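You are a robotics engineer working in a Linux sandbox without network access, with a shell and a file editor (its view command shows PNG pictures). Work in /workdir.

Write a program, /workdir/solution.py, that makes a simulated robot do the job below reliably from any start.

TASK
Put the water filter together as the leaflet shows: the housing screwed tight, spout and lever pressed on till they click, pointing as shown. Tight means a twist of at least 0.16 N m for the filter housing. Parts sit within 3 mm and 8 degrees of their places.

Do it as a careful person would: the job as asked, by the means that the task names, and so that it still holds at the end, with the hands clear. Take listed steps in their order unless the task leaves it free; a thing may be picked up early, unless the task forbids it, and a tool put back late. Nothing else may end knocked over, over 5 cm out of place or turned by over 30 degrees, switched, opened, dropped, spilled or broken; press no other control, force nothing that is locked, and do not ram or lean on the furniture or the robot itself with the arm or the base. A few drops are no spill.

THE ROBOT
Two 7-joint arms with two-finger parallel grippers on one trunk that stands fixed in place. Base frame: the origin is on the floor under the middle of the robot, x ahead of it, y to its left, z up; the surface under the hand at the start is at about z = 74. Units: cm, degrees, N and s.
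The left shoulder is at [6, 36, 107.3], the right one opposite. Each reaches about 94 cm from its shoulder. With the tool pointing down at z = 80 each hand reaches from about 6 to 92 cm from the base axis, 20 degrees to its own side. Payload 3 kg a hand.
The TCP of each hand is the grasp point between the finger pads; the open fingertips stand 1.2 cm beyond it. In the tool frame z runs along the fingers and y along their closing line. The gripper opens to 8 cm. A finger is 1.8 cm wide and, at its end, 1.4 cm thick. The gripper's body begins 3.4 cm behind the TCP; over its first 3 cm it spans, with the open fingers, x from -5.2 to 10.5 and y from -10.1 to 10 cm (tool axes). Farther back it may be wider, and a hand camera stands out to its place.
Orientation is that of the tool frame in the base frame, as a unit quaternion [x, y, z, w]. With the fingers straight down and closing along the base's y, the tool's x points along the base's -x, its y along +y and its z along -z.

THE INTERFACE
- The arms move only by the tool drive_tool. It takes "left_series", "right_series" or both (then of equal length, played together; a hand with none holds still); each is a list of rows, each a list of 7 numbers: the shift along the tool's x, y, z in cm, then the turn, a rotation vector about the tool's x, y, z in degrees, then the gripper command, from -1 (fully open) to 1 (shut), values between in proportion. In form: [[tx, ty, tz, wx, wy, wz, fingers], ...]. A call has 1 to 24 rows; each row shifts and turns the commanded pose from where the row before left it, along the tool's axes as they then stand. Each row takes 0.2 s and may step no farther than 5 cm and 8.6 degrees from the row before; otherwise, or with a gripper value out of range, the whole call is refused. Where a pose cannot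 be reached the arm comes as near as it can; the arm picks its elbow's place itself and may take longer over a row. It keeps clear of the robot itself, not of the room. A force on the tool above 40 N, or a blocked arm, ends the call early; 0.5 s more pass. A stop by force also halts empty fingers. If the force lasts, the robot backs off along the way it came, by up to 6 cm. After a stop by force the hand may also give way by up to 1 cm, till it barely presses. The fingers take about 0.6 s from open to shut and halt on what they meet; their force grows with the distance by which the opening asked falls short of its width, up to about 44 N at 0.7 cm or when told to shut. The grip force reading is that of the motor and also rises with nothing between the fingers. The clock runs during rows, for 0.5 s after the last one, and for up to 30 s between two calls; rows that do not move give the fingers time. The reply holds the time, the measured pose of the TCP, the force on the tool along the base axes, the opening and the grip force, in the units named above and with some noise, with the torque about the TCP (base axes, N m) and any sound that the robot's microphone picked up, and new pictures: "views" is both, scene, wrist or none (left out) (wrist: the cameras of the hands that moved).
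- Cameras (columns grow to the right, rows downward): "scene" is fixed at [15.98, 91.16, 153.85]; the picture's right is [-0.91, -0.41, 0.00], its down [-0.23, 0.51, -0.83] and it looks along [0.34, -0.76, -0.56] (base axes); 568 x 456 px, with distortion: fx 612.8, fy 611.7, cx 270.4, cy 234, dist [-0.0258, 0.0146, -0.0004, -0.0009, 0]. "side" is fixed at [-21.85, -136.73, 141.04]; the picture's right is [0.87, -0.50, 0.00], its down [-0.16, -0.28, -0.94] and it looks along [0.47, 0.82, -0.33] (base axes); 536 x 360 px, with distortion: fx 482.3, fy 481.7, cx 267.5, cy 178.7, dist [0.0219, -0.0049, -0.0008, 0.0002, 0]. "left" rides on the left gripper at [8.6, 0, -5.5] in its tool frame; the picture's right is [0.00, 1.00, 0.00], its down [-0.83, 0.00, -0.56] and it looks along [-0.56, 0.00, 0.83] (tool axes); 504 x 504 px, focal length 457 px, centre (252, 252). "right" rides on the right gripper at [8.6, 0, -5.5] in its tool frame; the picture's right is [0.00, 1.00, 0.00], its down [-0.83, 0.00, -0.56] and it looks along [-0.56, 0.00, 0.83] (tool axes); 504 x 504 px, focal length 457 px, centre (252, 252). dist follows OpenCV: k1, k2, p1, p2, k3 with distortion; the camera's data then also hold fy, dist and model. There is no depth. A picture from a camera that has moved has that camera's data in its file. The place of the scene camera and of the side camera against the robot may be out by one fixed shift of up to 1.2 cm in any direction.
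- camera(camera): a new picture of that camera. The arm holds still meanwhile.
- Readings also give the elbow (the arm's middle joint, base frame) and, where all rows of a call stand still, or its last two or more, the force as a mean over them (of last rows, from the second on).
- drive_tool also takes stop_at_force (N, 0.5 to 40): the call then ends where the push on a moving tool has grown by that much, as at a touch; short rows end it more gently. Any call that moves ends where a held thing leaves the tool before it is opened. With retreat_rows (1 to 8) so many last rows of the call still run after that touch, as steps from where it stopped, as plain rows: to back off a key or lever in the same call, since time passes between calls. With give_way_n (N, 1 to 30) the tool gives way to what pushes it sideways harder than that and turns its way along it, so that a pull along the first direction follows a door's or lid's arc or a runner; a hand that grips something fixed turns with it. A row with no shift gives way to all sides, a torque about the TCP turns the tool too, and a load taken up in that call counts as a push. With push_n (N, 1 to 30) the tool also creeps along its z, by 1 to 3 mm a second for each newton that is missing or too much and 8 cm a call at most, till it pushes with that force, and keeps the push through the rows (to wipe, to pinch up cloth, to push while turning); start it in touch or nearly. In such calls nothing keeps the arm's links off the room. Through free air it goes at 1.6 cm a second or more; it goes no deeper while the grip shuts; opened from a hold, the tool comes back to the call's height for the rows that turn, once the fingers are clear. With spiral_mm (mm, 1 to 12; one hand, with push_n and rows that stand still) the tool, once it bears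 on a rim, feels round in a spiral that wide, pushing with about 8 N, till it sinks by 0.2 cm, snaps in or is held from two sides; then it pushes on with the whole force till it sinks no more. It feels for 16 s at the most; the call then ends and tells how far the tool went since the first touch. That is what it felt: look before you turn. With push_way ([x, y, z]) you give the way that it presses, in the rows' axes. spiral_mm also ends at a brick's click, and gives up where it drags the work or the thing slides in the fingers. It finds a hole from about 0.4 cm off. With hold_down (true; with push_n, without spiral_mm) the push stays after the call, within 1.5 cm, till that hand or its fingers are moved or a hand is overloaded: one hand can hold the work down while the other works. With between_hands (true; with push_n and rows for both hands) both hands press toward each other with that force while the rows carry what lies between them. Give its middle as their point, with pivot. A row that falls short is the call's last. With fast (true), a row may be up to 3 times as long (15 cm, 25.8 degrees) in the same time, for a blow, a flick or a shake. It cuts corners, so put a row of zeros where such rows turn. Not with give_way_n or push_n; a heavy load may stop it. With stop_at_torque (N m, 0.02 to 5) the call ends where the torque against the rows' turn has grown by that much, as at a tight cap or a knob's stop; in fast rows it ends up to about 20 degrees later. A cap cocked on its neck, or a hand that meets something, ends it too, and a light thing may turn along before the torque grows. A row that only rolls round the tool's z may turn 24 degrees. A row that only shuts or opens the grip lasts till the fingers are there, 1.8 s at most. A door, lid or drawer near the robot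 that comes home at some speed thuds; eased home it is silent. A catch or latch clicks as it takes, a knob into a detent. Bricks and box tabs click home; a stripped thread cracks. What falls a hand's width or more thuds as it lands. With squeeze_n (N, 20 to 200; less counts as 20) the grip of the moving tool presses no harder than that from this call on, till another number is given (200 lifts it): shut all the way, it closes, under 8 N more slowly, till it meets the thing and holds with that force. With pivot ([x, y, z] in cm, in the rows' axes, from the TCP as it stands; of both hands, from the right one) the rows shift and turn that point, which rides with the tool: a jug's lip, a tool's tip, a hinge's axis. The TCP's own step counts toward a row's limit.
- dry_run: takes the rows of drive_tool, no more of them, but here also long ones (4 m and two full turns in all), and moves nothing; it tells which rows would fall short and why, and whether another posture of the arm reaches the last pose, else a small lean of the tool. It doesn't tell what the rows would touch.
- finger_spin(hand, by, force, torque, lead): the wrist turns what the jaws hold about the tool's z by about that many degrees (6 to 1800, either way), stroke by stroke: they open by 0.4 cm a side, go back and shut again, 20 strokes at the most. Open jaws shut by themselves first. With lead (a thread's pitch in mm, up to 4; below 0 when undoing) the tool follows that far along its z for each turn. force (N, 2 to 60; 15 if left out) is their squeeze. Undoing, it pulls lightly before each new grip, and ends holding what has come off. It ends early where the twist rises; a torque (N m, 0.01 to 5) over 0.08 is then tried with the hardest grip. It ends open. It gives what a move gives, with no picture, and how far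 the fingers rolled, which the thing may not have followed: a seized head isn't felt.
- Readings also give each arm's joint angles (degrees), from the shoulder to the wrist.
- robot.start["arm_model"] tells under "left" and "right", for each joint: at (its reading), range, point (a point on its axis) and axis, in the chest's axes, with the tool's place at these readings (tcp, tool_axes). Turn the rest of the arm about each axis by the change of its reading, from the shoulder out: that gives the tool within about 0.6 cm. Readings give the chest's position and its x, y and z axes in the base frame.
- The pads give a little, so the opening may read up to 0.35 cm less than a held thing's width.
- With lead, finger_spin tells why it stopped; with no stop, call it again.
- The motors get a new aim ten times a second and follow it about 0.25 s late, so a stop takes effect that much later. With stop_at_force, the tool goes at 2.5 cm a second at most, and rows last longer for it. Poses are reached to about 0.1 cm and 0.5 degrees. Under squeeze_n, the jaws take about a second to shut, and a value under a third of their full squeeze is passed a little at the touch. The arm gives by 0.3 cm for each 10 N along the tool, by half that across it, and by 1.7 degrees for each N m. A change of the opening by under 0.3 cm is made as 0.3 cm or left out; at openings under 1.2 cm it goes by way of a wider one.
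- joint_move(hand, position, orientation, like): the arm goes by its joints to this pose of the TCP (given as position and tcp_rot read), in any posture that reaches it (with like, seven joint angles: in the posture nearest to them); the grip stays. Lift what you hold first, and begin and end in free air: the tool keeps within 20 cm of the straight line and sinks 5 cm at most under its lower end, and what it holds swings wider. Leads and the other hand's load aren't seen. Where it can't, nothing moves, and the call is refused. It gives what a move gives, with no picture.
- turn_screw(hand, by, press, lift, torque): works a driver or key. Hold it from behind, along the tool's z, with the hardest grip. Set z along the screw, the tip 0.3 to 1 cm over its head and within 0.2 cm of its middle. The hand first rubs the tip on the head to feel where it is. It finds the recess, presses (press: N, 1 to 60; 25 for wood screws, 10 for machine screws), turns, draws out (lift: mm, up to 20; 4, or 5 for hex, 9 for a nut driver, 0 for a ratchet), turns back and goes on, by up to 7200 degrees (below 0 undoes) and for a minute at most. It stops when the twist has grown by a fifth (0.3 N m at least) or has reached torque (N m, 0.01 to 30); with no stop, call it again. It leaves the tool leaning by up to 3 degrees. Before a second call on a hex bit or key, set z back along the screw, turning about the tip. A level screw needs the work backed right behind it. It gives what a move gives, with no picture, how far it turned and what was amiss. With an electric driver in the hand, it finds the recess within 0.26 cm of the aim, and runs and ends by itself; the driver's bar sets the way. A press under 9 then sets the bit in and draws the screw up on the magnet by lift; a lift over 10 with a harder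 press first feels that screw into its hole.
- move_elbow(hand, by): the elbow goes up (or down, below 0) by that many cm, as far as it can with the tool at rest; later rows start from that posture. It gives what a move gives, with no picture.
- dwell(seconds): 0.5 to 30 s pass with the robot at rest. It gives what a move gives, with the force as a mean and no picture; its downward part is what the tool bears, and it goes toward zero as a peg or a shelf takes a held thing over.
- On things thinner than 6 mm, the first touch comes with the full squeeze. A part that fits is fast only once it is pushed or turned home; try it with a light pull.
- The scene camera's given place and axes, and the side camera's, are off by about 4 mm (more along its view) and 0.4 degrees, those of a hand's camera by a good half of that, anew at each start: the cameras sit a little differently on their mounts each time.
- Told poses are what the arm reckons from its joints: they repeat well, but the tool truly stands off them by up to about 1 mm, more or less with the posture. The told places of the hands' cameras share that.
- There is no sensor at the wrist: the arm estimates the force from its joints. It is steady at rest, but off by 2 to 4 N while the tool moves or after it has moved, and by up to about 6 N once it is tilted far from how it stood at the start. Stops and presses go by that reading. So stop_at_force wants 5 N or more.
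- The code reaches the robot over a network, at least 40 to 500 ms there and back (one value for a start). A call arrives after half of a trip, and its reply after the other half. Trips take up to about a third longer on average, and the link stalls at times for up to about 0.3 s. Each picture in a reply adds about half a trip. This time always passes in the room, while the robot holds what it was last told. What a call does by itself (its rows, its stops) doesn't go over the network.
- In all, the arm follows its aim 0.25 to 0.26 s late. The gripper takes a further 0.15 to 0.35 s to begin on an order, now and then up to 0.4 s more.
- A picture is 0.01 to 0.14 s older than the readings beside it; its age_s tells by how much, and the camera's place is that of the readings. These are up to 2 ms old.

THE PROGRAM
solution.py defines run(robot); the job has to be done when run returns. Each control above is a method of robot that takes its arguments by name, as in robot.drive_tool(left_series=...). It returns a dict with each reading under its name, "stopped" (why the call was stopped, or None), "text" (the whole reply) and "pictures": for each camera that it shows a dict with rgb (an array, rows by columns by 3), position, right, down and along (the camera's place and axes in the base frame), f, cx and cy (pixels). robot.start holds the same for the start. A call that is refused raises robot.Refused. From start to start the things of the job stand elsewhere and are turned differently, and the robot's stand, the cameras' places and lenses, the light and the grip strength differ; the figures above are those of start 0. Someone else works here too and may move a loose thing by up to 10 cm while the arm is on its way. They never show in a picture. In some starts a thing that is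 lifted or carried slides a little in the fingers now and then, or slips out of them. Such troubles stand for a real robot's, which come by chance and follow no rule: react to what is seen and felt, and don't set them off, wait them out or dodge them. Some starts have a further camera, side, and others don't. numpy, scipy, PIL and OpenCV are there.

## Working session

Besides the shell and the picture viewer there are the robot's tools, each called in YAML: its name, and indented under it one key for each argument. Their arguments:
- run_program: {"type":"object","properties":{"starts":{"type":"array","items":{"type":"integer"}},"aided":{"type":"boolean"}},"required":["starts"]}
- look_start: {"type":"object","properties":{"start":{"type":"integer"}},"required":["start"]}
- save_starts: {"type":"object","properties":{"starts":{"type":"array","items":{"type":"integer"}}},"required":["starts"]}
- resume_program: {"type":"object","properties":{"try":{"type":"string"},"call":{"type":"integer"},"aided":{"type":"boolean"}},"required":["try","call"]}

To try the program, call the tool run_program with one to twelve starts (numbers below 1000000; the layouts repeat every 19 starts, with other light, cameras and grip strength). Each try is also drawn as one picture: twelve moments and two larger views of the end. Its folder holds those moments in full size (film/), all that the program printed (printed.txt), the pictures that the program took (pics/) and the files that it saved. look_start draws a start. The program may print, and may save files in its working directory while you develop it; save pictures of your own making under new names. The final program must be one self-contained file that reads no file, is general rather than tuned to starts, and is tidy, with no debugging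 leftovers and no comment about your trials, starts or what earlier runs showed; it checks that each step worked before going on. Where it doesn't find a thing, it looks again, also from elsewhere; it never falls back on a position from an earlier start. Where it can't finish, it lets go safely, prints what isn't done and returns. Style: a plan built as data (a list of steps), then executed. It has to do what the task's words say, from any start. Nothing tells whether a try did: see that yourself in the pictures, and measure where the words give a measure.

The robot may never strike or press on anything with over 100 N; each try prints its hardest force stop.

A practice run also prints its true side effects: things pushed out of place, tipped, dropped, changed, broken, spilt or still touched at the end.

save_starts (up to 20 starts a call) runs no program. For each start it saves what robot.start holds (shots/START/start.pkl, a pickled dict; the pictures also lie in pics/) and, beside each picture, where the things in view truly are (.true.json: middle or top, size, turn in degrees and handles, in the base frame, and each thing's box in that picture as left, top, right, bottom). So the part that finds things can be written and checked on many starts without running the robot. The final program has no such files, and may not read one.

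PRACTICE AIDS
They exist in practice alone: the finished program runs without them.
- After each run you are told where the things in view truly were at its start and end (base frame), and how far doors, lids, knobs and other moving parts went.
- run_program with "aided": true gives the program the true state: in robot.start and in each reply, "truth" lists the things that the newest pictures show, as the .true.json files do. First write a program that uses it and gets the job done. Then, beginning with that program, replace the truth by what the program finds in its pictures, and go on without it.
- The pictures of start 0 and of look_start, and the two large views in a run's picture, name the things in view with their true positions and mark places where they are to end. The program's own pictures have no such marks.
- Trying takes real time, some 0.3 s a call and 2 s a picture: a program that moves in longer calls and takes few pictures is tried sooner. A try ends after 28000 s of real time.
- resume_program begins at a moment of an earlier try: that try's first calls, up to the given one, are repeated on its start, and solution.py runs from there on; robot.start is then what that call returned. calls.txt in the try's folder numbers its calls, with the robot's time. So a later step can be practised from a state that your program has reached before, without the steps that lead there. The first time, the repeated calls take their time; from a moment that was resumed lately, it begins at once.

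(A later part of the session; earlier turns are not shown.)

View /workdir/dev/m1.png

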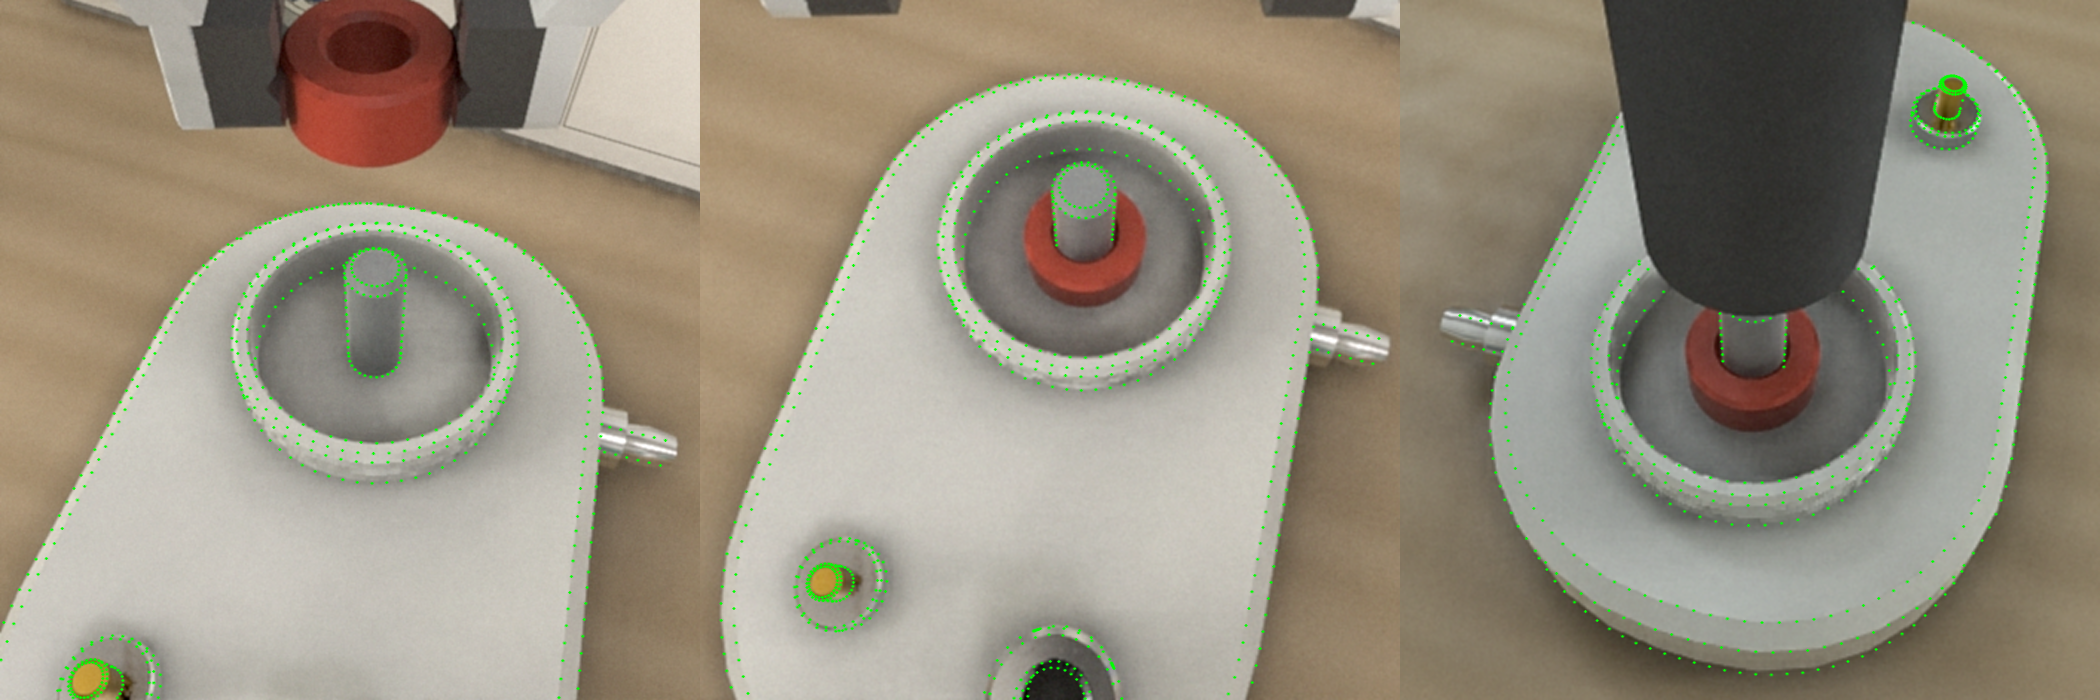

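```bash
cd /workdir/dev && wc -l src/*.py && cat src/a_geometry.py src/b_solids.py src/c_chain.py
```

```text
   93 src/a_geometry.py
  187 src/b_solids.py
   78 src/c_chain.py
   66 src/d_parts.py
  156 src/e_vision.py
  130 src/f_find.py
  103 src/g_arm.py
  215 src/h_planning.py
  375 src/i_job.py
 1403 total
import functools
import itertools
from typing import NamedTuple

import cv2
import numpy as np
from scipy.spatial.transform import Rotation

X, Y, Z = np.eye(3)


def first(items):
    return items[0]


def unit(v):
    v = np.asarray(v, float)
    return v / np.maximum(np.linalg.norm(v, axis=-1, keepdims=True), 1e-12)


def frame(position=(0, 0, 0), rotation=np.eye(3)):
    pose = np.eye(4)
    pose[:3, :3], pose[:3, 3] = rotation, position
    return pose


def shift(x=0.0, y=0.0, z=0.0):
    return frame((x, y, z))


def turn(axis, degrees):
    return frame(rotation=Rotation.from_rotvec(np.radians(degrees) * np.asarray(axis, float)).as_matrix())


def inverse(pose):
    return frame(-pose[:3, :3].T @ pose[:3, 3], pose[:3, :3].T)


def carry(pose, points):
    """The points of a frame, in the frame that it stands in."""
    return np.asarray(points, float) @ pose[:3, :3].T + pose[:3, 3]


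def raised(pose, height):
    return shift(z=height) @ pose


def at_level(pose, z):
    return raised(pose, z - pose[2, 3])


def rotation_between(start, end):
    """Rotation vector in degrees, in the axes of start."""
    return np.degrees(Rotation.from_matrix(start[:3, :3].T @ end[:3, :3]).as_rotvec())


def distance(a, b):
    return float(np.linalg.norm(a[:3, 3] - b[:3, 3]))


def angle(a, b):
    return float(np.linalg.norm(rotation_between(a, b)))


def wrap(degrees):
    return (degrees + 180) % 360 - 180


def heading(pose):
    return float(np.degrees(np.arctan2(pose[1, 0], pose[0, 0])))


def lean(pose):
    """Degrees between the z of the pose and straight up."""
    return float(np.degrees(np.arccos(np.clip(pose[2, 2], -1, 1))))


def between(start, end, spin=0.0, stride=4.0, swing=7.5):
    """Poses on the straight way from start to end, `spin` degrees of the turn being about the vertical."""
    rest = rotation_between(start, turn(Z, -spin) @ end)
    count = int(max(np.ceil(distance(start, end) / stride), np.ceil((abs(spin) + np.linalg.norm(rest)) / swing), 1))
    return [frame(start[:3, 3] + (end[:3, 3] - start[:3, 3]) * part,
                  (turn(Z, spin * part) @ start @ turn(rest, part))[:3, :3])
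            for part in np.arange(1, count + 1) / count]


def spin_between(start, end):
    """The part of the turn from start to end that is about the vertical, in degrees."""
    q = Rotation.from_matrix(end[:3, :3] @ start[:3, :3].T).as_quat()
    return float(wrap(2 * np.degrees(np.arctan2(q[2], q[3]))))


DOWN = turn(Y, 180)


# ---------------------------------------------------------------- solids

def spread(low, high, spacing):
    return np.linspace(low, high, int(np.ceil(abs(high - low) / spacing)) + 1)


def along(corners, spacing, least=2):
    """Evenly spaced points on a line through the corners, and its direction at each."""
    corners = np.asarray(corners, float)
    run = np.r_[0, np.cumsum(np.linalg.norm(np.diff(corners, axis=0), axis=1))]
    count = max(int(run[-1] / spacing), least)
    at = (np.arange(count) + 0.5) * run[-1] / count
    before, points, after = [np.column_stack([np.interp(at + step, run, c) for c in corners.T])
                             for step in (-0.02, 0.0, 0.02)]
    return points, unit(after - before)


class Solid:
    """A cylinder along the z of the frame `at`; a `core` stretches it into a box with rounded corners."""

    def __init__(self, radius, low, high, paint=None, bore=0.0, lead_in=0.0, bevel=(0.0, 0.0), core=(0.0, 0.0),
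                 at=np.eye(4), rims=True):
        self.radius, self.low, self.high, self.paint = radius, low, high, paint
        self.bore, self.lead_in, self.bevel, self.core, self.at, self.has_rims = bore, lead_in, bevel, core, at, rims
        self.back = np.linalg.inv(at)
        self.profile = sorted({(radius - bevel[0], low), (radius, low + bevel[0]),
                               (radius, high - bevel[1]), (radius - bevel[1], high)})
        self.hull = np.vstack([self.ring(r, z, 22.5) for r, z in self.profile])
        self.mouth = self.ring(bore, high, 22.5)

    def ring(self, radius, z, step=7.5):
        """The corners of a closed level outline."""
        arc = np.radians(np.arange(0, 91, step))
        corners = [(sx * self.core[0] + radius * np.cos(a), sy * self.core[1] + radius * np.sin(a), z)
                   for k, (sx, sy) in enumerate([(1, 1), (-1, 1), (-1, -1), (1, -1)]) for a in arc + k * np.pi / 2]
        return carry(self.at, corners + corners[:1])

    def gap(self, points):
        """How far the points are outside the solid."""
        p = carry(self.back, points)
        x, y, z = np.abs(p[..., 0]) - self.core[0], np.abs(p[..., 1]) - self.core[1], p[..., 2]
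        r = np.hypot(np.maximum(x, 0), np.maximum(y, 0)) + np.minimum(np.maximum(x, y), 0)
        side, end = r - self.radius, np.maximum(self.low - z, z - self.high)
        if self.bore:
            side = np.maximum(side, self.bore + np.clip(end + self.lead_in, 0, self.lead_in) - r)
        gap = np.hypot(np.maximum(side, 0), np.maximum(end, 0)) + np.minimum(np.maximum(side, end), 0)
        if any(self.bevel):
            corner = np.maximum(self.low - z + self.bevel[0], z - self.high + self.bevel[1])
            gap = np.maximum(gap, (r - self.radius + corner) * 0.707)
        return gap

    def skin(self, spacing):
        reach = np.add(self.core, self.radius)
        grid = np.stack(np.meshgrid(*[spread(-r, r, spacing) for r in reach], [self.low, self.high]), -1)
        faces = carry(self.at, grid.reshape(-1, 3))
        walls = [along(self.ring(self.radius, z), spacing, 6)[0] for z in spread(self.low, self.high, spacing)]
        return np.vstack(walls + [faces[self.gap(faces) < 0.01]])

    def hides(self, points, eye):
        """Which of the points the solid hides from the eye."""
        ways = unit(eye - points)
        p, w = carry(self.back, points), ways @ self.back[:3, :3].T + 1e-9
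        x, y = np.add(self.core, self.radius)
        cuts = (np.array([[[-x, -y, self.low]], [[x, y, self.high]]]) - p) / w
        enter = np.maximum(cuts.min(0).max(1), 0.1)
        leave = np.minimum(cuts.max(0).min(1), np.linalg.norm(eye - points, axis=1))
        hit = enter < leave
        depths = np.linspace(enter[hit], leave[hit], 16)[..., None]
        hit[hit] = self.gap(points[hit] + depths * ways[hit]).min(0) < -0.012
        return hit

    def rims(self):
        mouths = {(self.bore + self.lead_in - depth, z + way * depth)
                  for z, way in ((self.low, 1), (self.high, -1)) for depth in (0, self.lead_in) if self.bore}
        return [along(self.ring(r, z), 0.3, 28) for r, z in self.profile + sorted(mouths) if self.has_rims]

    def edges(self, eye):
        """The rims, and the two lines at which the wall turns away from the eye."""
        x, y, _ = carry(self.back, eye)
        if any(self.core) or np.hypot(x, y) <= self.radius:
            return self.rims
        sides = np.arctan2(y, x) + np.array([1, -1]) * np.arccos(self.radius / np.hypot(x, y))
        ends = self.low + self.bevel[0], self.high - self.bevel[1]
        lines = [[(self.radius * np.cos(a), self.radius * np.sin(a), z) for z in ends] for a in sides]
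        return self.rims + [along(carry(self.at, line), 0.25, 1) for line in lines]


def box(low, high, paint=None, corner=0.0, at=np.eye(4), **more):
    middle, half = np.add(low, high) / 2, np.subtract(high, low) / 2
    return Solid(corner, low[2], high[2], paint, core=tuple(half[:2] - corner), at=at @ shift(*middle[:2]), **more)


def rod(start, end, radius, paint=None):
    way = np.subtract(end, start)
    rotation = Rotation.align_vectors([way], [Z])[0].as_matrix()
    return Solid(radius, 0, np.linalg.norm(way), paint, at=frame(start, rotation), rims=False)


class Shape:
    """A rigid body made of solids."""

    def __init__(self, solids, spacing=0.6):
        self.solids, self.spacing = solids, spacing
        self.hull = np.vstack([solid.hull for solid in solids])
        bulk = [np.prod(np.add(solid.core, solid.radius)) * (solid.high - solid.low) for solid in solids]
        self.middle = np.average([solid.hull.mean(0) for solid in solids], axis=0, weights=bulk)

    def skin(self):
        return np.vstack([solid.skin(self.spacing) for solid in self.solids])

    def gap(self, points):
        return np.min([solid.gap(points) for solid in self.solids], axis=0)

    def edges(self, eye):
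        points, ways = zip(*[edge for solid in self.solids for edge in solid.edges(eye)])
        return np.vstack(points), np.vstack(ways)


class Thing(NamedTuple):
    """A shape at a pose."""
    shape: Shape
    pose: np.ndarray

    @property
    def middle(self):
        return carry(self.pose, self.shape.middle)

    @property
    def hull(self):
        return carry(self.pose, self.shape.hull)

    @property
    def skin(self):
        return carry(self.pose, self.shape.skin)

    def moved(self, motion):
        return Thing(self.shape, motion @ self.pose)

    def gap(self, points):
        return self.shape.gap(carry(inverse(self.pose), points))

    def hides(self, points, eye):
        back = inverse(self.pose)
        points, eye = carry(back, points), carry(back, eye)
        return np.any([solid.hides(points, eye) for solid in self.shape.solids if solid.paint != "glass"], axis=0)


# ---------------------------------------------------------------- the hand

CAMERA = shift(8.56, 0, -5.43) @ turn(Y, -34.2) @ turn(Z, 90)
PAD_MIDDLE = 0.3

PALM = Shape([
    box((-2.0, -10.2, -5.5), (2.0, 10.2, -3.4)),
    box((-2.5, -10.4, -8.0), (2.5, 10.4, -5.5), corner=1.0),
    box((-3.2, -10.6, -12.5), (3.2, 10.6, -8.0), corner=2.5),
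    box((-5.3, -1.8, -8.3), (-2.0, 1.8, -4.3)),
    box((-1.45, -1.35, -2.8), (1.45, 1.35, 0.0), at=CAMERA),
    rod((9.0, 0, -6.9), (2.5, 0, -9.8), 0.7),
    Solid(4.8, -27.0, -10.0),
    box((0, -3.2, -15.0), (9.4, 3.2, -10.8), at=turn(Z, 135)),
], spacing=2.0)


class Fingers(Shape):
    """Both fingers at an opening. Their edges are the straight ones of the dark pads."""

    PAD_EDGES = np.array([[(0.672, 0.186, 1.148), (0.685, 0.836, 1.154)],
                          [(0.806, 0.936, 0.999), (0.835, 0.928, -0.301)],
                          [(0.754, 0.793, -0.503), (-0.796, 0.785, -0.514)],
                          [(-0.937, 0.104, -0.445), (-0.928, 0.708, -0.466)],
                          [(-0.917, 0.004, -0.309), (-0.893, -0.008, 0.189)]])

    def __init__(self, opening):
        half = self.half = opening / 2
        pad = (-0.9, half, -0.5), (0.9, half + 1.45, 1.2)
        root = (-1.05, half + 0.8, -3.5), (1.05, half + 2.6, -0.5)
        super().__init__([box(*corners, at=turn(Z, side)) for corners in (pad, root) for side in (0, 180)])

    def edges(self, eye):
        points, ways = zip(*[along((line + self.half * Y) * (1, side, 1), 1.0, 12)
                             for line in self.PAD_EDGES for side in (1, -1)])
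        return np.vstack(points), np.vstack(ways)


# ---------------------------------------------------------------- arm kinematics

class Chain:
    """The joints of one arm. All methods take a batch of postures or poses."""

    EASY = np.array([0.0, 10.0, 8.0, 110.0, 0.0, 60.0, -45.0])
    PULL = np.array([0.0, 0.0, 1.0, 0.0, 0.3, 0.0, 0.0])

    def __init__(self, model, chest):
        self.at = np.array(model["at"], float)
        self.low, self.high = np.array(model["range"], float).T
        self.points = carry(chest, model["point"])
        self.axes = unit(np.array(model["axis"]) @ chest[:3, :3].T)
        self.tool = chest @ frame(model["tcp"], np.array(model["tool_axes"]).T)
        self.shoulder = self.points[0]

    def forward(self, joints):
        """Tool poses, and a point and the direction of each joint's axis."""
        moved = np.tile(np.eye(4), (len(joints), 1, 1))
        points, axes = [], []
        for k, change in enumerate(np.radians(joints - self.at).T):
            points.append(moved[:, :3, :3] @ self.points[k] + moved[:, :3, 3])
            axes.append(moved[:, :3, :3] @ self.axes[k])
            cross = np.cross(np.eye(3), self.axes[k])
            step = np.tile(np.eye(4), (len(joints), 1, 1))
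            step[:, :3, :3] += np.multiply.outer(np.sin(change), cross)
            step[:, :3, :3] += np.multiply.outer(1 - np.cos(change), cross @ cross)
            step[:, :3, 3] = self.points[k] - step[:, :3, :3] @ self.points[k]
            moved = moved @ step
        return moved @ self.tool, np.stack(points, 1), np.stack(axes, 1)

    def solve(self, poses, joints, steps, pull=0.0):
        """Move the postures toward the poses. Gives them, and how many degrees each has to spare."""
        for _ in range(steps):
            tool, points, axes = self.forward(joints)
            twist = Rotation.from_matrix(poses[:, :3, :3] @ tool[:, :3, :3].transpose(0, 2, 1)).as_rotvec()
            error = np.hstack([(poses[:, :3, 3] - tool[:, :3, 3]) / 30, twist])
            rate = np.concatenate([np.cross(axes, tool[:, None, :3, 3] - points) / 30, axes], 2).transpose(0, 2, 1)
            wish = np.radians(pull * self.PULL * (self.EASY - joints))[..., None]
            damped = rate @ rate.transpose(0, 2, 1) + 2e-3 * np.eye(6)
            change = wish + rate.transpose(0, 2, 1) @ np.linalg.solve(damped, error[..., None] - rate @ wish)
            change = np.degrees(change[..., 0])
            change /= np.maximum(np.abs(change).max(1, keepdims=True) / 25, 1)
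            joints = np.clip(joints + change, self.low, self.high)
        spare = np.minimum(joints - self.low, self.high - joints)
        spare[:, 3] = np.minimum(joints[:, 3] - 32, 2 * (self.high[3] - joints[:, 3]))
        return joints, np.where(np.linalg.norm(error, axis=1) < 0.02, spare.min(1), -90.0)

    def postures(self, poses):
        """The elbow-up posture for each pose, and its degrees to spare."""
        poses = np.asarray(poses)
        joints = np.tile(self.EASY, (len(poses), 1))
        reach = poses[:, :3, 3] - 20 * poses[:, :3, 2] - self.shoulder
        joints[:, 0] = np.degrees(np.arctan2(reach[:, 1], reach[:, 0])) * np.sign(self.axes[0][2])
        tool, _, axes = self.forward(joints)
        left_over = Rotation.from_matrix(poses[:, :3, :3] @ tool[:, :3, :3].transpose(0, 2, 1)).as_quat()
        roll = 2 * np.degrees(np.arctan2((left_over[:, :3] * axes[:, 6]).sum(1), left_over[:, 3]))
        joints[:, 6] = np.clip(joints[:, 6] + wrap(roll), self.low[6], self.high[6])
        joints, _ = self.solve(poses, joints, 14, pull=0.4)
        return self.solve(poses, joints, 3)

    def follow(self, path, joints):
        """The postures along a path from the given one, and the least degrees to spare at each."""
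        postures, spares, joints = [], [], np.array([joints], float)
        for pose in path:
            joints, spare = self.solve(pose[None], joints, 3)
            postures.append(joints[0])
            spares.append(spare[0])
        return np.array(postures), np.array(spares)

    def balls(self, joints):
        """Centres of balls that cover the forearm and the wrist, in each posture."""
        _, points, axes = self.forward(joints)
        elbow, wrist = points[:, 3], points[:, 5]
        along = [wrist + (elbow - wrist) * part for part in (0.0, 0.2, 0.4, 0.6, 0.8, 1.0)]
        return np.stack(along + [wrist + side * axes[:, 5] for side in (-5.0, 5.0)], 1)
```

```bash
cd /workdir/dev && cat src/d_parts.py src/e_vision.py
```

```text
# ---------------------------------------------------------------- the parts, each standing as it does in the filter

TABLE = 74.0
POST, SOCKET, STEM = shift(-3.3, 0), shift(5.2, 1.8), shift(4.5, -2.6)
ARCH = [(2.7 - 2.7 * np.cos(a), 0, 8.6 + 2.7 * np.sin(a)) for a in np.radians(np.arange(0, 181, 15))] + [(5.4, 0, 7.3)]


def rubber_seal(width):
    """The seal, squeezed to a width along its y."""
    return Shape([Solid(1.3, 0, 1.2, "red", bore=0.63, lead_in=0.11, bevel=(0.11, 0.11),
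                        at=np.diag([1, width / 2.6, 1, 1]))])


BASE = Shape([
    box((-8.4, -5.3, 0), (8.4, 5.3, 2.6), "pale", corner=4.9, bevel=(0.2, 0.4)),
    Solid(3.1, 2.6, 3.8, "pale", bore=2.75, bevel=(0, 0.13), at=POST),
    Solid(0.6, 2.6, 5.8, "pale", bevel=(0, 0.14), at=POST),
    Solid(1.11, 2.6, 4.6, "pale", bore=0.52, lead_in=0.1, bevel=(0, 0.1), at=SOCKET),
    Solid(0.8, 2.6, 3.1, "pale", bevel=(0, 0.06), at=STEM),
    Solid(0.3, 3.1, 3.97, "pale", bevel=(0, 0.05), at=STEM),
    rod((-3.3, 5.3, 1.2), (-3.3, 7.1, 1.2), 0.3, "pale")])
SEAL = rubber_seal(2.6)
CARTRIDGE = Shape([Solid(1.7, 0, 7.3, "dark", bore=0.64, lead_in=0.13, bevel=(0.13, 0.13))])
SLEEVE = Shape([Solid(2.51, 0, 8.4, "pale", bore=1.75, lead_in=0.08, bevel=(0.09, 0.09))])
STOPPER = Shape([Solid(0.55, 0, 1.0, "blue"), Solid(2.4, 1.0, 1.35, "blue"),
                 Solid(0.9, 1.35, 2.6, "blue", bevel=(0, 0.1))])
HOUSING = Shape([Solid(3.6, 0, 1.4, "blue", bore=3.19, bevel=(0.08, 0.08)), Solid(3.51, 1.4, 10.6, "glass", bore=3.2),
                 Solid(3.28, 10.6, 11.1, "glass"), Solid(1.92, 11.1, 12.93, "blue")])
SPOUT = Shape([Solid(0.5, 0, 1.6, "chrome"), Solid(0.95, 1.6, 3.1, "chrome"), rod((0, 0, 3.1), ARCH[0], 0.45, "chrome")]
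              + [rod(a, b, 0.45, "chrome") for a, b in zip(ARCH, ARCH[1:])])
LEVER = Shape([Solid(1.25, 0, 1.8, "blue", bevel=(0, 0.1)), box((-0.3, -3.35, 0.7), (0.3, -1.0, 1.7), "blue", corner=0.1)])
STAND = Shape([box((-7, -3, 0), (7, 3, 1.1), "wood")]
              + [Solid(1.3, 1.1, 2.7, "wood", bore=0.6, at=shift(x)) for x in (2.0, -4.3)])
LEAFLET = Shape([box((0, -22, 0), (10, 22, 30.5), "pale", at=turn(Y, 30))], spacing=1.5)

IN_STAND = shift(2.0, 0, 1.37) @ turn(Y, 3)


def resting(shape, *turns):
    """The poses in which a shape lies on the table after each of the turns, its middle over the origin."""
    return [shift(*-carry(pose, shape.middle)[:2], -carry(pose, shape.hull)[:, 2].min()) @ pose for pose in turns]


class Kind(NamedTuple):
    """What a thing looks like and how it can lie. Round things are the same after any turn about their z."""
    name: str
    shape: Shape
    paint: str
    tips: list
    round: bool = False


UPRIGHT, LYING, UPSIDE_DOWN = np.eye(4), turn(Y, 90), turn(Y, 180)
KINDS = {kind.name: kind for kind in [
    Kind("base", BASE, "pale", [UPRIGHT]),
    Kind("housing", HOUSING, "glass", [LYING, UPRIGHT], True),
    Kind("stand", STAND, "wood", [UPRIGHT]),
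    Kind("sleeve", SLEEVE, "pale", [UPRIGHT, LYING], True),
    Kind("cartridge", CARTRIDGE, "dark", [UPRIGHT, LYING], True),
    Kind("stopper", STOPPER, "blue", [UPRIGHT, turn(Y, 27), UPSIDE_DOWN, turn(Y, 141)], True),
    Kind("lever", LEVER, "blue", [UPRIGHT, UPSIDE_DOWN]),
    Kind("seal", SEAL, "red", [UPRIGHT, LYING], True),
    Kind("spout", SPOUT, "chrome", [turn(X, 90), turn(X, -90)]),
]}


# ---------------------------------------------------------------- pictures

PAINTS = {name: np.uint16(1 << bit) for bit, name in enumerate(
    ["any", "table", "chrome", "red", "wood", "blue", "glass", "pale", "dark"])}


def filled(like, pixels):
    """A mask as large as `like`, with the convex hull of the pixels set."""
    corners = cv2.convexHull(np.rint(np.clip(pixels, -2000, 2000) * 16).astype(np.int32))
    return cv2.fillConvexPoly(np.zeros(like.shape[:2], np.uint8), corners, 1, shift=4)


class View:
    """A picture of a hand camera, with the pose that it was taken from and what of the robot is in the way."""

    def __init__(self, picture, pose, in_front):
        self.rgb, self.focal = picture["rgb"], picture["f"]
        self.centre = np.array([picture["cx"], picture["cy"]]) - 0.5
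        self.size = np.array(self.rgb.shape[1::-1])
        self.pose, self.eye, self.in_front = pose, pose[:3, 3], in_front
        self.smooth = cv2.GaussianBlur(self.rgb.astype(np.float32), (0, 0), 0.8)

    def project(self, points):
        p = (points - self.eye) @ self.pose[:3, :3]
        return p[..., :2] / np.maximum(p[..., 2:], 0.1) * self.focal + self.centre

    def faces(self, points):
        return bool(((points - self.eye) @ self.pose[:3, 2]).max() > 1)

    def shows(self, pixels, margin=0):
        return ((pixels >= margin) & (pixels <= self.size - 1 - margin)).all(-1)

    def scale(self, point):
        """Pixels to the centimetre at a point."""
        return self.focal / max((point - self.eye) @ self.pose[:3, 2], 5.0)

    def sample(self, layer, pixels, border=cv2.BORDER_REPLICATE):
        return cv2.remap(layer, pixels.astype(np.float32), None, cv2.INTER_LINEAR, borderMode=border)

    def silhouette(self, things):
        """Which pixels the things cover."""
        cover = np.zeros(self.rgb.shape[:2], np.uint8)
        for thing in things:
            for solid in thing.shape.solids:
                corners = carry(thing.pose, solid.hull)
                cover |= filled(cover, self.project(corners)) * self.faces(corners)
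        return cover > 0

    def paints(self):
        """For each pixel the paints that it may have, as bits. Colours are taken against the wood of the table."""
        tone = np.log(self.smooth + 4)
        red, blue = tone[..., 0] - tone[..., 1], tone[..., 2] - tone[..., 1]
        wood = (red > 0) & (red < 0.3) & (blue > -0.7) & (blue < -0.12) & (red < -0.9 * blue)
        tone -= np.median(tone[wood], axis=0) if wood.mean() > 0.03 else np.log([150, 130, 100])
        red, cold, light = tone[..., 0] - tone[..., 1], tone[..., 2] - tone[..., 0], tone[..., 1]
        table = (np.abs(cold) < 0.11) & (np.abs(red) < 0.09) & (light > -0.9)
        masks = {"table": table, "chrome": ~table | (np.abs(light) > 0.4), "red": (red > 0.4) & (cold < -0.25),
                 "wood": (cold < -0.15) & (red > 0.08) & (red < 0.4), "blue": cold > 0.7,
                 "glass": (cold > 0.33) & (light > -0.9), "pale": (cold > 0.11) & (cold < 0.52) & (light > -0.7),
                 "dark": (light < -0.55) & (cold > 0.05) & (cold < 0.7)}
        return sum(mask * PAINTS[name] for name, mask in masks.items())

    def edge_strength(self, pixels, across, reach):
        """How strong an edge runs across each given way, at half pixels from -reach to reach. From 0 to 1."""
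        steps = np.arange(-reach - 1, reach + 1.1, 0.5)[:, None]
        sideways = across[:, None, ::-1] * (1, -1)
        line = pixels[:, None] + steps * across[:, None]
        colours = np.mean([self.sample(self.smooth, line + k * sideways) for k in (-1.5, 0.0, 1.5)], axis=0)
        change = np.linalg.norm(colours[:, 4:] - colours[:, :-4], axis=2) / (colours[:, 2:-2].mean(2) + 40)
        return change ** 2 / (change ** 2 + 0.07 ** 2) * 0.8 + 0.2 * change / (change + 0.5)


# ---------------------------------------------------------------- fitting a shape to the edges in pictures

class Outline:
    """The visible edges of a thing in some views, and how they would move with it about the frame `hinge`."""

    def __init__(self, thing, views, others, hinge, reach):
        self.reach = reach
        rates, strengths = [np.zeros((0, 6))], [np.zeros((0, 4 * reach + 1))]
        for view in views:
            points, ways = thing.shape.edges(carry(inverse(thing.pose), view.eye))
            points, ways = carry(thing.pose, points), ways @ thing.pose[:3, :3].T
            seen = view.shows(view.project(points), 3)
            for blocker in others + view.in_front:
                seen[seen] = ~blocker.hides(points[seen], view.eye)
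            if not seen.any():
                continue
            points, ways = points[seen], ways[seen]
            pixels = view.project(points)
            across = unit(view.project(points + 0.01 * ways) - pixels)[:, ::-1] * (1, -1)
            axes = hinge[:3, :3].T
            flows = list(axes) + [np.radians(np.cross(axis, points - hinge[:3, 3])) for axis in axes]
            rates.append(np.column_stack([((view.project(points + 0.01 * flow) - pixels) * across).sum(1) / 0.01
                                          for flow in flows]))
            strengths.append(view.edge_strength(pixels, across, reach))
        self.rates, strength = np.vstack(rates), np.vstack(strengths)
        self.count = len(self.rates)
        before, here, after = strength[:, :-2], strength[:, 1:-1], strength[:, 2:]
        self.peaks = np.where((here > before) & (here >= after), here, 0.0)
        self.places = (np.arange(1 - 2 * reach, 2 * reach)
                       + np.clip((before - after) / np.minimum(2 * (before + after - 2 * here), -1e-9), -1, 1)) / 2

    def search(self, doubt):
        """The change, out of a grid over the three most doubtful ways, that lays most edges on edges."""
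        sway = doubt * np.sqrt(np.mean(self.rates ** 2, axis=0))
        ways = [k for k in np.argsort(-sway)[:3] if sway[k] > 0.7]
        counts = [int(np.clip(2 * sway[k], 2, 9)) for k in ways]
        changes = np.zeros((int(np.prod([2 * n + 1 for n in counts])), 6))
        changes[:, ways] = list(itertools.product(*[np.linspace(-2.5, 2.5, 2 * n + 1) for n in counts]))
        blur = max([1.0] + [1.5 * sway[k] / n for k, n in zip(ways, counts)])
        bell = np.exp(-0.5 * (np.arange(-int(5 * blur), int(5 * blur) + 1) / (2 * blur)) ** 2)
        worth = np.max([w * np.roll(self.peaks, k - len(bell) // 2, 1) for k, w in enumerate(bell)], axis=0)
        some = np.arange(0, self.count, self.count // 400 + 1)
        bins = np.rint(2 * (changes * doubt) @ self.rates[some].T).astype(int) + 2 * self.reach - 1
        score = worth[some, np.clip(bins, 0, worth.shape[1] - 1)].mean(1) - 0.004 * (changes ** 2).sum(1)
        return changes[score.argmax()] * doubt

    def nearest(self, change, slack):
        """For each point after the change: the pixels to its likeliest edge, and how much that counts."""
        misses = self.places - (self.rates @ change)[:, None]
        worth = self.peaks / (1 + (misses / slack) ** 2)
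        pick = np.arange(self.count), worth.argmax(1)
        return misses[pick], worth[pick] / (1 + (misses[pick] / slack) ** 2)

    def settle(self, doubt, so_far, slack):
        """The change that weighs the edges against the pose first believed, which lies `so_far` behind."""
        change, belief = np.zeros(6), np.diag(doubt ** -2.0)
        for wide in (2.0, 1.5, 1.0, 1.0):
            misses, weights = self.nearest(change, wide * slack)
            weighted = self.rates.T * weights * min(1.0, 60 / self.count)
            change += np.linalg.solve(weighted @ self.rates + belief, weighted @ misses - belief @ (so_far + change))
        return change


def fit(thing, views, others, doubt, hinge=None, solid=True):
    """Lay the thing on the pictures' edges. Gives it, and the share of its visible edges that the pictures bear out.

    `doubt` is how far it may be off, along (cm) and about (degrees) the axes of `hinge`.
    """
    hinge = frame(thing.middle) if hinge is None else hinge
    doubt, total = np.maximum(doubt, 1e-4), np.zeros(6)
    slack = 1.0 if len(views) == 1 else 1.8
    size = np.linalg.norm(thing.hull - hinge[:3, 3], axis=1).max()
    sway = max(doubt[:3].max(), np.radians(doubt[3:].max()) * size) * max(view.scale(thing.middle) for view in views)
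    now = thing
    for search in (1.0, 0.25, 0.0, 0.0):
        outline = Outline(now, views, others + [now] * solid, hinge, int(min(3 * search * sway, 90)) + 6)
        if outline.count < 12:
            return thing, 0.0
        total += outline.search(search * doubt) if search else outline.settle(doubt, total, slack)
        now = thing.moved(hinge @ frame(total[:3]) @ turn(total[3:], 1) @ inverse(hinge))
    return now, float(outline.nearest(np.zeros(6), 2 * slack)[1].mean())
```

```bash
cd /workdir/dev && cat src/f_find.py src/g_arm.py
```

```text
# ---------------------------------------------------------------- finding things

CELL = 0.5
GROUND = np.stack(np.meshgrid(spread(15, 110, CELL), spread(-75, 75, CELL), [TABLE], indexing="ij"), -1)[:, :, 0]
ON_TABLE = np.array([0.4, 0.4, 0.1, 0.3, 0.3, 4.0])


def blurred(layer, width):
    return cv2.GaussianBlur(layer.astype(np.float32), (0, 0), width / CELL)


class Search:
    """Looks through some views for things, leaving out the pixels that known things account for."""

    def __init__(self, views, known):
        self.views, self.known = views, []
        self.codes = [np.where(view.silhouette(view.in_front), 0, view.paints | PAINTS["any"]) for view in views]
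        self.account_for(*known)

    def account_for(self, *things):
        self.known += things
        for view, codes in zip(self.views, self.codes):
            codes[view.silhouette(things)] = 0

    def from_above(self, paint, height):
        """For each cell, at a height over the table: in how many views it has the paint, and how many show it."""
        counts = 0
        for view, codes in zip(self.views, self.codes):
            layers = np.dstack([codes & PAINTS[paint] > 0, codes > 0]).astype(np.float32)
            counts = counts + view.sample(layers, view.project(GROUND + height * Z), cv2.BORDER_CONSTANT)
        return counts[..., 0], counts[..., 1]

    def likeness(self, thing, offsets=np.zeros((1, 3))):
        """At each offset: the share of the silhouette with the right paint, less the share of its halo with it."""
        breadth = np.prod(np.sort(np.ptp(thing.shape.hull, axis=0))[:2])
        grain, tally = np.clip(breadth / 80, 0.2, 0.5), np.zeros((4, len(offsets)))
        halo = int(round(0.7 / grain))
        for view, codes in zip(self.views, self.codes):
            corners, step = view.project(thing.hull), grain * view.scale(thing.middle)
            if not view.shows(corners, -10).any() or np.ptp(corners) > 1500:
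                continue
            low = corners.min(0) - (halo + 1) * step
            wanted = np.zeros(np.ceil(np.ptp(corners, axis=0)[::-1] / step).astype(int) + 2 * halo + 3, np.uint16)
            holes = np.zeros_like(wanted)
            for solid in thing.shape.solids:
                wanted |= filled(holes, (view.project(carry(thing.pose, solid.hull)) - low) / step) * PAINTS[solid.paint]
                if solid.bore and solid.paint == "pale":
                    holes |= filled(holes, (view.project(carry(thing.pose, solid.mouth)) - low) / step)
            around = (cv2.dilate(wanted, np.ones((2 * halo + 1,) * 2)) > 0) & (wanted == 0)
            shifts = view.project(thing.middle + offsets) - view.project(thing.middle)
            for row, cells in ((0, (wanted > 0) & (holes == 0)), (2, around)):
                pixels = low + np.argwhere(cells)[:, ::-1] * step + shifts[:, None]
                seen = cv2.remap(codes, pixels.astype(np.float32), None, cv2.INTER_NEAREST)
                paint = np.bitwise_or.reduce(wanted, axis=None) if row else wanted[cells]
                tally[row:row + 2] += np.count_nonzero([seen & paint, seen], axis=2) * grain ** 2
        return tally[0] / np.maximum(tally[1], 0.3 * breadth) - 0.7 * tally[2] / (tally[3] + 0.3)

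    def spots(self, kind, rest, area):
        """The few places in the area with a patch of the kind's paint and size."""
        hull = carry(rest, kind.shape.hull)
        width = np.sqrt(np.prod(np.ptp(hull[:, :2], axis=0))) / 2
        painted, shown = self.from_above(kind.paint, hull[:, 2].max() * 0.55)
        share = [blurred(painted, w) / (blurred(shown, w) + 0.1) for w in (0.7 * width, 1.7 * width)]
        patch = share[0] - share[1]
        peaks = np.argwhere((patch == cv2.dilate(patch, np.ones((7, 7)))) & (patch > 0.08) & (shown > 0.9) & area)
        return [GROUND[i, j] for i, j in peaks[np.argsort(-patch[tuple(peaks.T)])][:8]]

    def scan(self, shape, spot, rest, yaws):
        """For each yaw, the best likeness near the spot and the thing that has it."""
        reach = 1.0 + np.ptp(carry(rest, shape.hull)[:, :2], axis=0).max() / 5
        offsets = np.array(list(itertools.product(*[np.linspace(-reach, reach, 11)] * 2, [0])))
        for yaw in yaws:
            thing = Thing(shape, frame(spot) @ turn(Z, yaw) @ rest)
            scores = self.likeness(thing, offsets)
            yield scores.max(), thing.moved(frame(offsets[scores.argmax()]))

    def judge(self, thing, doubt=ON_TABLE, hinge=None):
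        """Fit the thing to the edges. Gives a score, which is about 1.5 for a true find, and the thing."""
        thing, support = fit(thing, self.views, self.known, doubt, hinge)
        return self.likeness(thing)[0] + support, thing

    def find(self, kind, area):
        """The score and the place of the likeliest thing of this kind in the area."""
        judged = [(0.0, None)]
        for number, rest in enumerate(resting(kind.shape, *kind.tips)):
            yaws = [0] if kind.round and abs(rest[2, 2]) > 0.99 else range(0, 360, 15)
            guesses = [guess for spot in self.spots(kind, rest, area) for guess in self.scan(kind.shape, spot, rest, yaws)]
            for likeness, guess in sorted(guesses, key=first)[::-1][:4]:
                if likeness > max(0.3, max(judged, key=first)[0] - 1.0):
                    score, thing = self.judge(guess)
                    judged.append((score - 0.08 * (number > 0), thing))
        return max(judged, key=first)

    def table_top(self):
        """The cells within the edges of the table."""
        wood, shown = self.from_above("table", 0)
        sure = cv2.morphologyEx((wood > 0.75 * shown + 0.1).astype(np.uint8), cv2.MORPH_OPEN, np.ones((5, 5)))
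        _, labels, stats, _ = cv2.connectedComponentsWithStats(sure)
        wood = np.isin(labels, 1 + np.flatnonzero(stats[1:, cv2.CC_STAT_AREA] * CELL ** 2 > 200))
        return np.outer(wood.any(1), wood.any(0))

    def clutter(self, top):
        """Points of what else may stand on the table: where no view sees through to the wood."""
        points = []
        for height in (1.5, 3.5, 5.0):
            wood, shown = self.from_above("table", height)
            taken = cv2.morphologyEx(((wood < 0.3) & (shown > 0.7) & top).astype(np.uint8), cv2.MORPH_OPEN, np.ones((4, 4)))
            points.append(GROUND[::3, ::3][taken[::3, ::3] > 0] + height * Z)
        return np.vstack(points)

    def leaflets(self):
        """The leaflets: paper that rises behind a long straight foot on the table."""
        (table, shown), (paper, _) = self.from_above("table", 0), self.from_above("pale", 0)
        table, paper = [(layer / (shown + 1e-3)).astype(np.float32) for layer in (table, paper)]
        foot = np.roll(table, 2, 0) * np.roll(paper, -2, 0) * np.roll(paper, -6, 0)
        foot -= 0.5 * np.roll(table, -2, 0) + 0.5 * np.roll(table, -6, 0)
        yaws, steps, lengths = range(-14, 15), spread(-21, 21, CELL), []
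        for yaw in yaws:
            line = np.zeros((len(steps),) * 2, np.float32)
            cells = carry(turn(Z, yaw), np.outer(steps, Y))[:, :2] / CELL + len(steps) // 2
            np.add.at(line, tuple(np.rint(cells).astype(int).T), CELL)
            lengths.append(cv2.filter2D(foot, -1, line, borderType=cv2.BORDER_CONSTANT) - 0.03 * abs(yaw))
        lengths, found = np.array(lengths), []
        while lengths.max() > 7:
            k, i, j = np.unravel_index(lengths.argmax(), lengths.shape)
            found.append(Thing(LEAFLET, frame(GROUND[i, j]) @ turn(Z, yaws[k])))
            lengths[:, :, max(j - len(steps), 0):j + len(steps)] = 0
        return found


# ---------------------------------------------------------------- one arm

class Trouble(Exception):
    """Something did not go as it should. The step may be tried again."""


class Dropped(Trouble):
    """What the hand held has left it."""


class Arm:
    """One arm with its gripper and camera. `aim` is where the tool is taken to be, `load` what it holds (tool frame)."""

    def __init__(self, robot, side):
        start = robot.start
        self.robot, self.side = robot, side
        self.chain = Chain(start["arm_model"][side], frame(start["chest position"], np.array(start["chest axes"]).T))
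        self.park = shift(38, 52 if side == "left" else -52, TABLE + 34) @ DOWN
        self.mount, self.mount_support = CAMERA, 0.7
        self.opening, self.load = 8.0, None
        self.read(start)
        self.aim = self.pose

    def read(self, reply):
        def reading(name):
            return np.array(reply[f"{self.side}_{name}"], float)

        self.pose = frame(reading("position"), Rotation.from_quat(reading("tcp_rot")).as_matrix())
        self.joints, self.width = reading("joint angles"), float(reading("width"))
        self.force, self.torque = reading("contact_force"), reading("wrist_torque")
        self.heard = str(reply.get("heard") or "")
        stopped = reply.get("stopped")
        if self.load is not None and (self.width < self.opening + 0.05 or "left the tool" in str(stopped)):
            self.aim = self.pose
            raise Dropped(f"a part slipped out of the {self.side} hand")
        return stopped

    @property
    def held(self):
        return self.load.moved(self.aim)

    def play(self, path, **options):
        """Go through the poses. Gives the reason if the robot stopped early."""
        for begin in range(0, len(path), 24):
            rows = []
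            for pose in path[begin:begin + 24]:
                step = np.r_[(inverse(self.aim) @ pose)[:3, 3], rotation_between(self.aim, pose), 1 - self.opening / 4]
                rows.append(step.tolist())
                self.aim = pose
            stopped = self.read(self.robot.drive_tool(**{f"{self.side}_series": rows}, **options))
            if stopped or "push_n" in options:
                self.aim = self.pose
            if stopped:
                return stopped
        return None

    def follow(self, path):
        """Go through the poses in free air."""
        stopped = self.play(path)
        if stopped or distance(self.pose, self.aim) > 1.5 or angle(self.pose, self.aim) > 4:
            self.aim = self.pose
            raise Trouble(f"the {self.side} arm did not get where it should: {stopped or 'out of reach'}")

    def line(self, goal):
        self.follow(between(self.aim, goal))

    def feel_to(self, goal, force, last_stride=0.2):
        """Go straight to the goal, slowly at the end, and stop at a touch. Gives the centimetres still to go."""
        path = between(self.aim, goal, stride=last_stride, swing=2.0)
        quick = max(len(path) - int(1.2 / last_stride), 0)
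        self.play(path[:quick][::-2][::-1] + path[quick:], stop_at_force=force)
        return distance(self.aim, goal)

    def jaws(self, opening):
        self.opening = float(np.clip(opening, 0, 8))
        self.play([self.aim])

    def jump(self, goal, joints):
        """Go by the joints, into the given posture."""
        try:
            stopped = self.read(self.robot.joint_move(
                hand=self.side, position=goal[:3, 3].tolist(), like=joints.tolist(),
                orientation=Rotation.from_matrix(goal[:3, :3]).as_quat().tolist()))
        except self.robot.Refused as refusal:
            stopped = str(refusal)
        self.aim = self.pose
        if stopped:
            raise Trouble(f"the {self.side} arm did not get where it should: {stopped}")

    def look(self):
        """Take a picture. The finger pads in it tell how the camera really sits on its mount."""
        picture = self.robot.camera(camera=self.side)["pictures"][self.side]
        axes = Rotation.from_matrix(np.array([picture[name] for name in ("right", "down", "along")]).T)
        self.aim = frame(picture["position"], axes.as_matrix()) @ inverse(CAMERA)
        fingers = Thing(Fingers(self.width), np.eye(4))
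        if self.load is None and self.mount_support < 0.86:
            doubt = np.array([0.17, 0.17, 0.3, 0.03, 0.03, 0.15])
            seen, support = fit(fingers, [View(picture, CAMERA, [])], [], doubt, CAMERA, solid=False)
            if support > self.mount_support:
                self.mount, self.mount_support = inverse(seen.pose) @ CAMERA, support
        return View(picture, self.aim @ self.mount, [fingers.moved(self.aim)])
```

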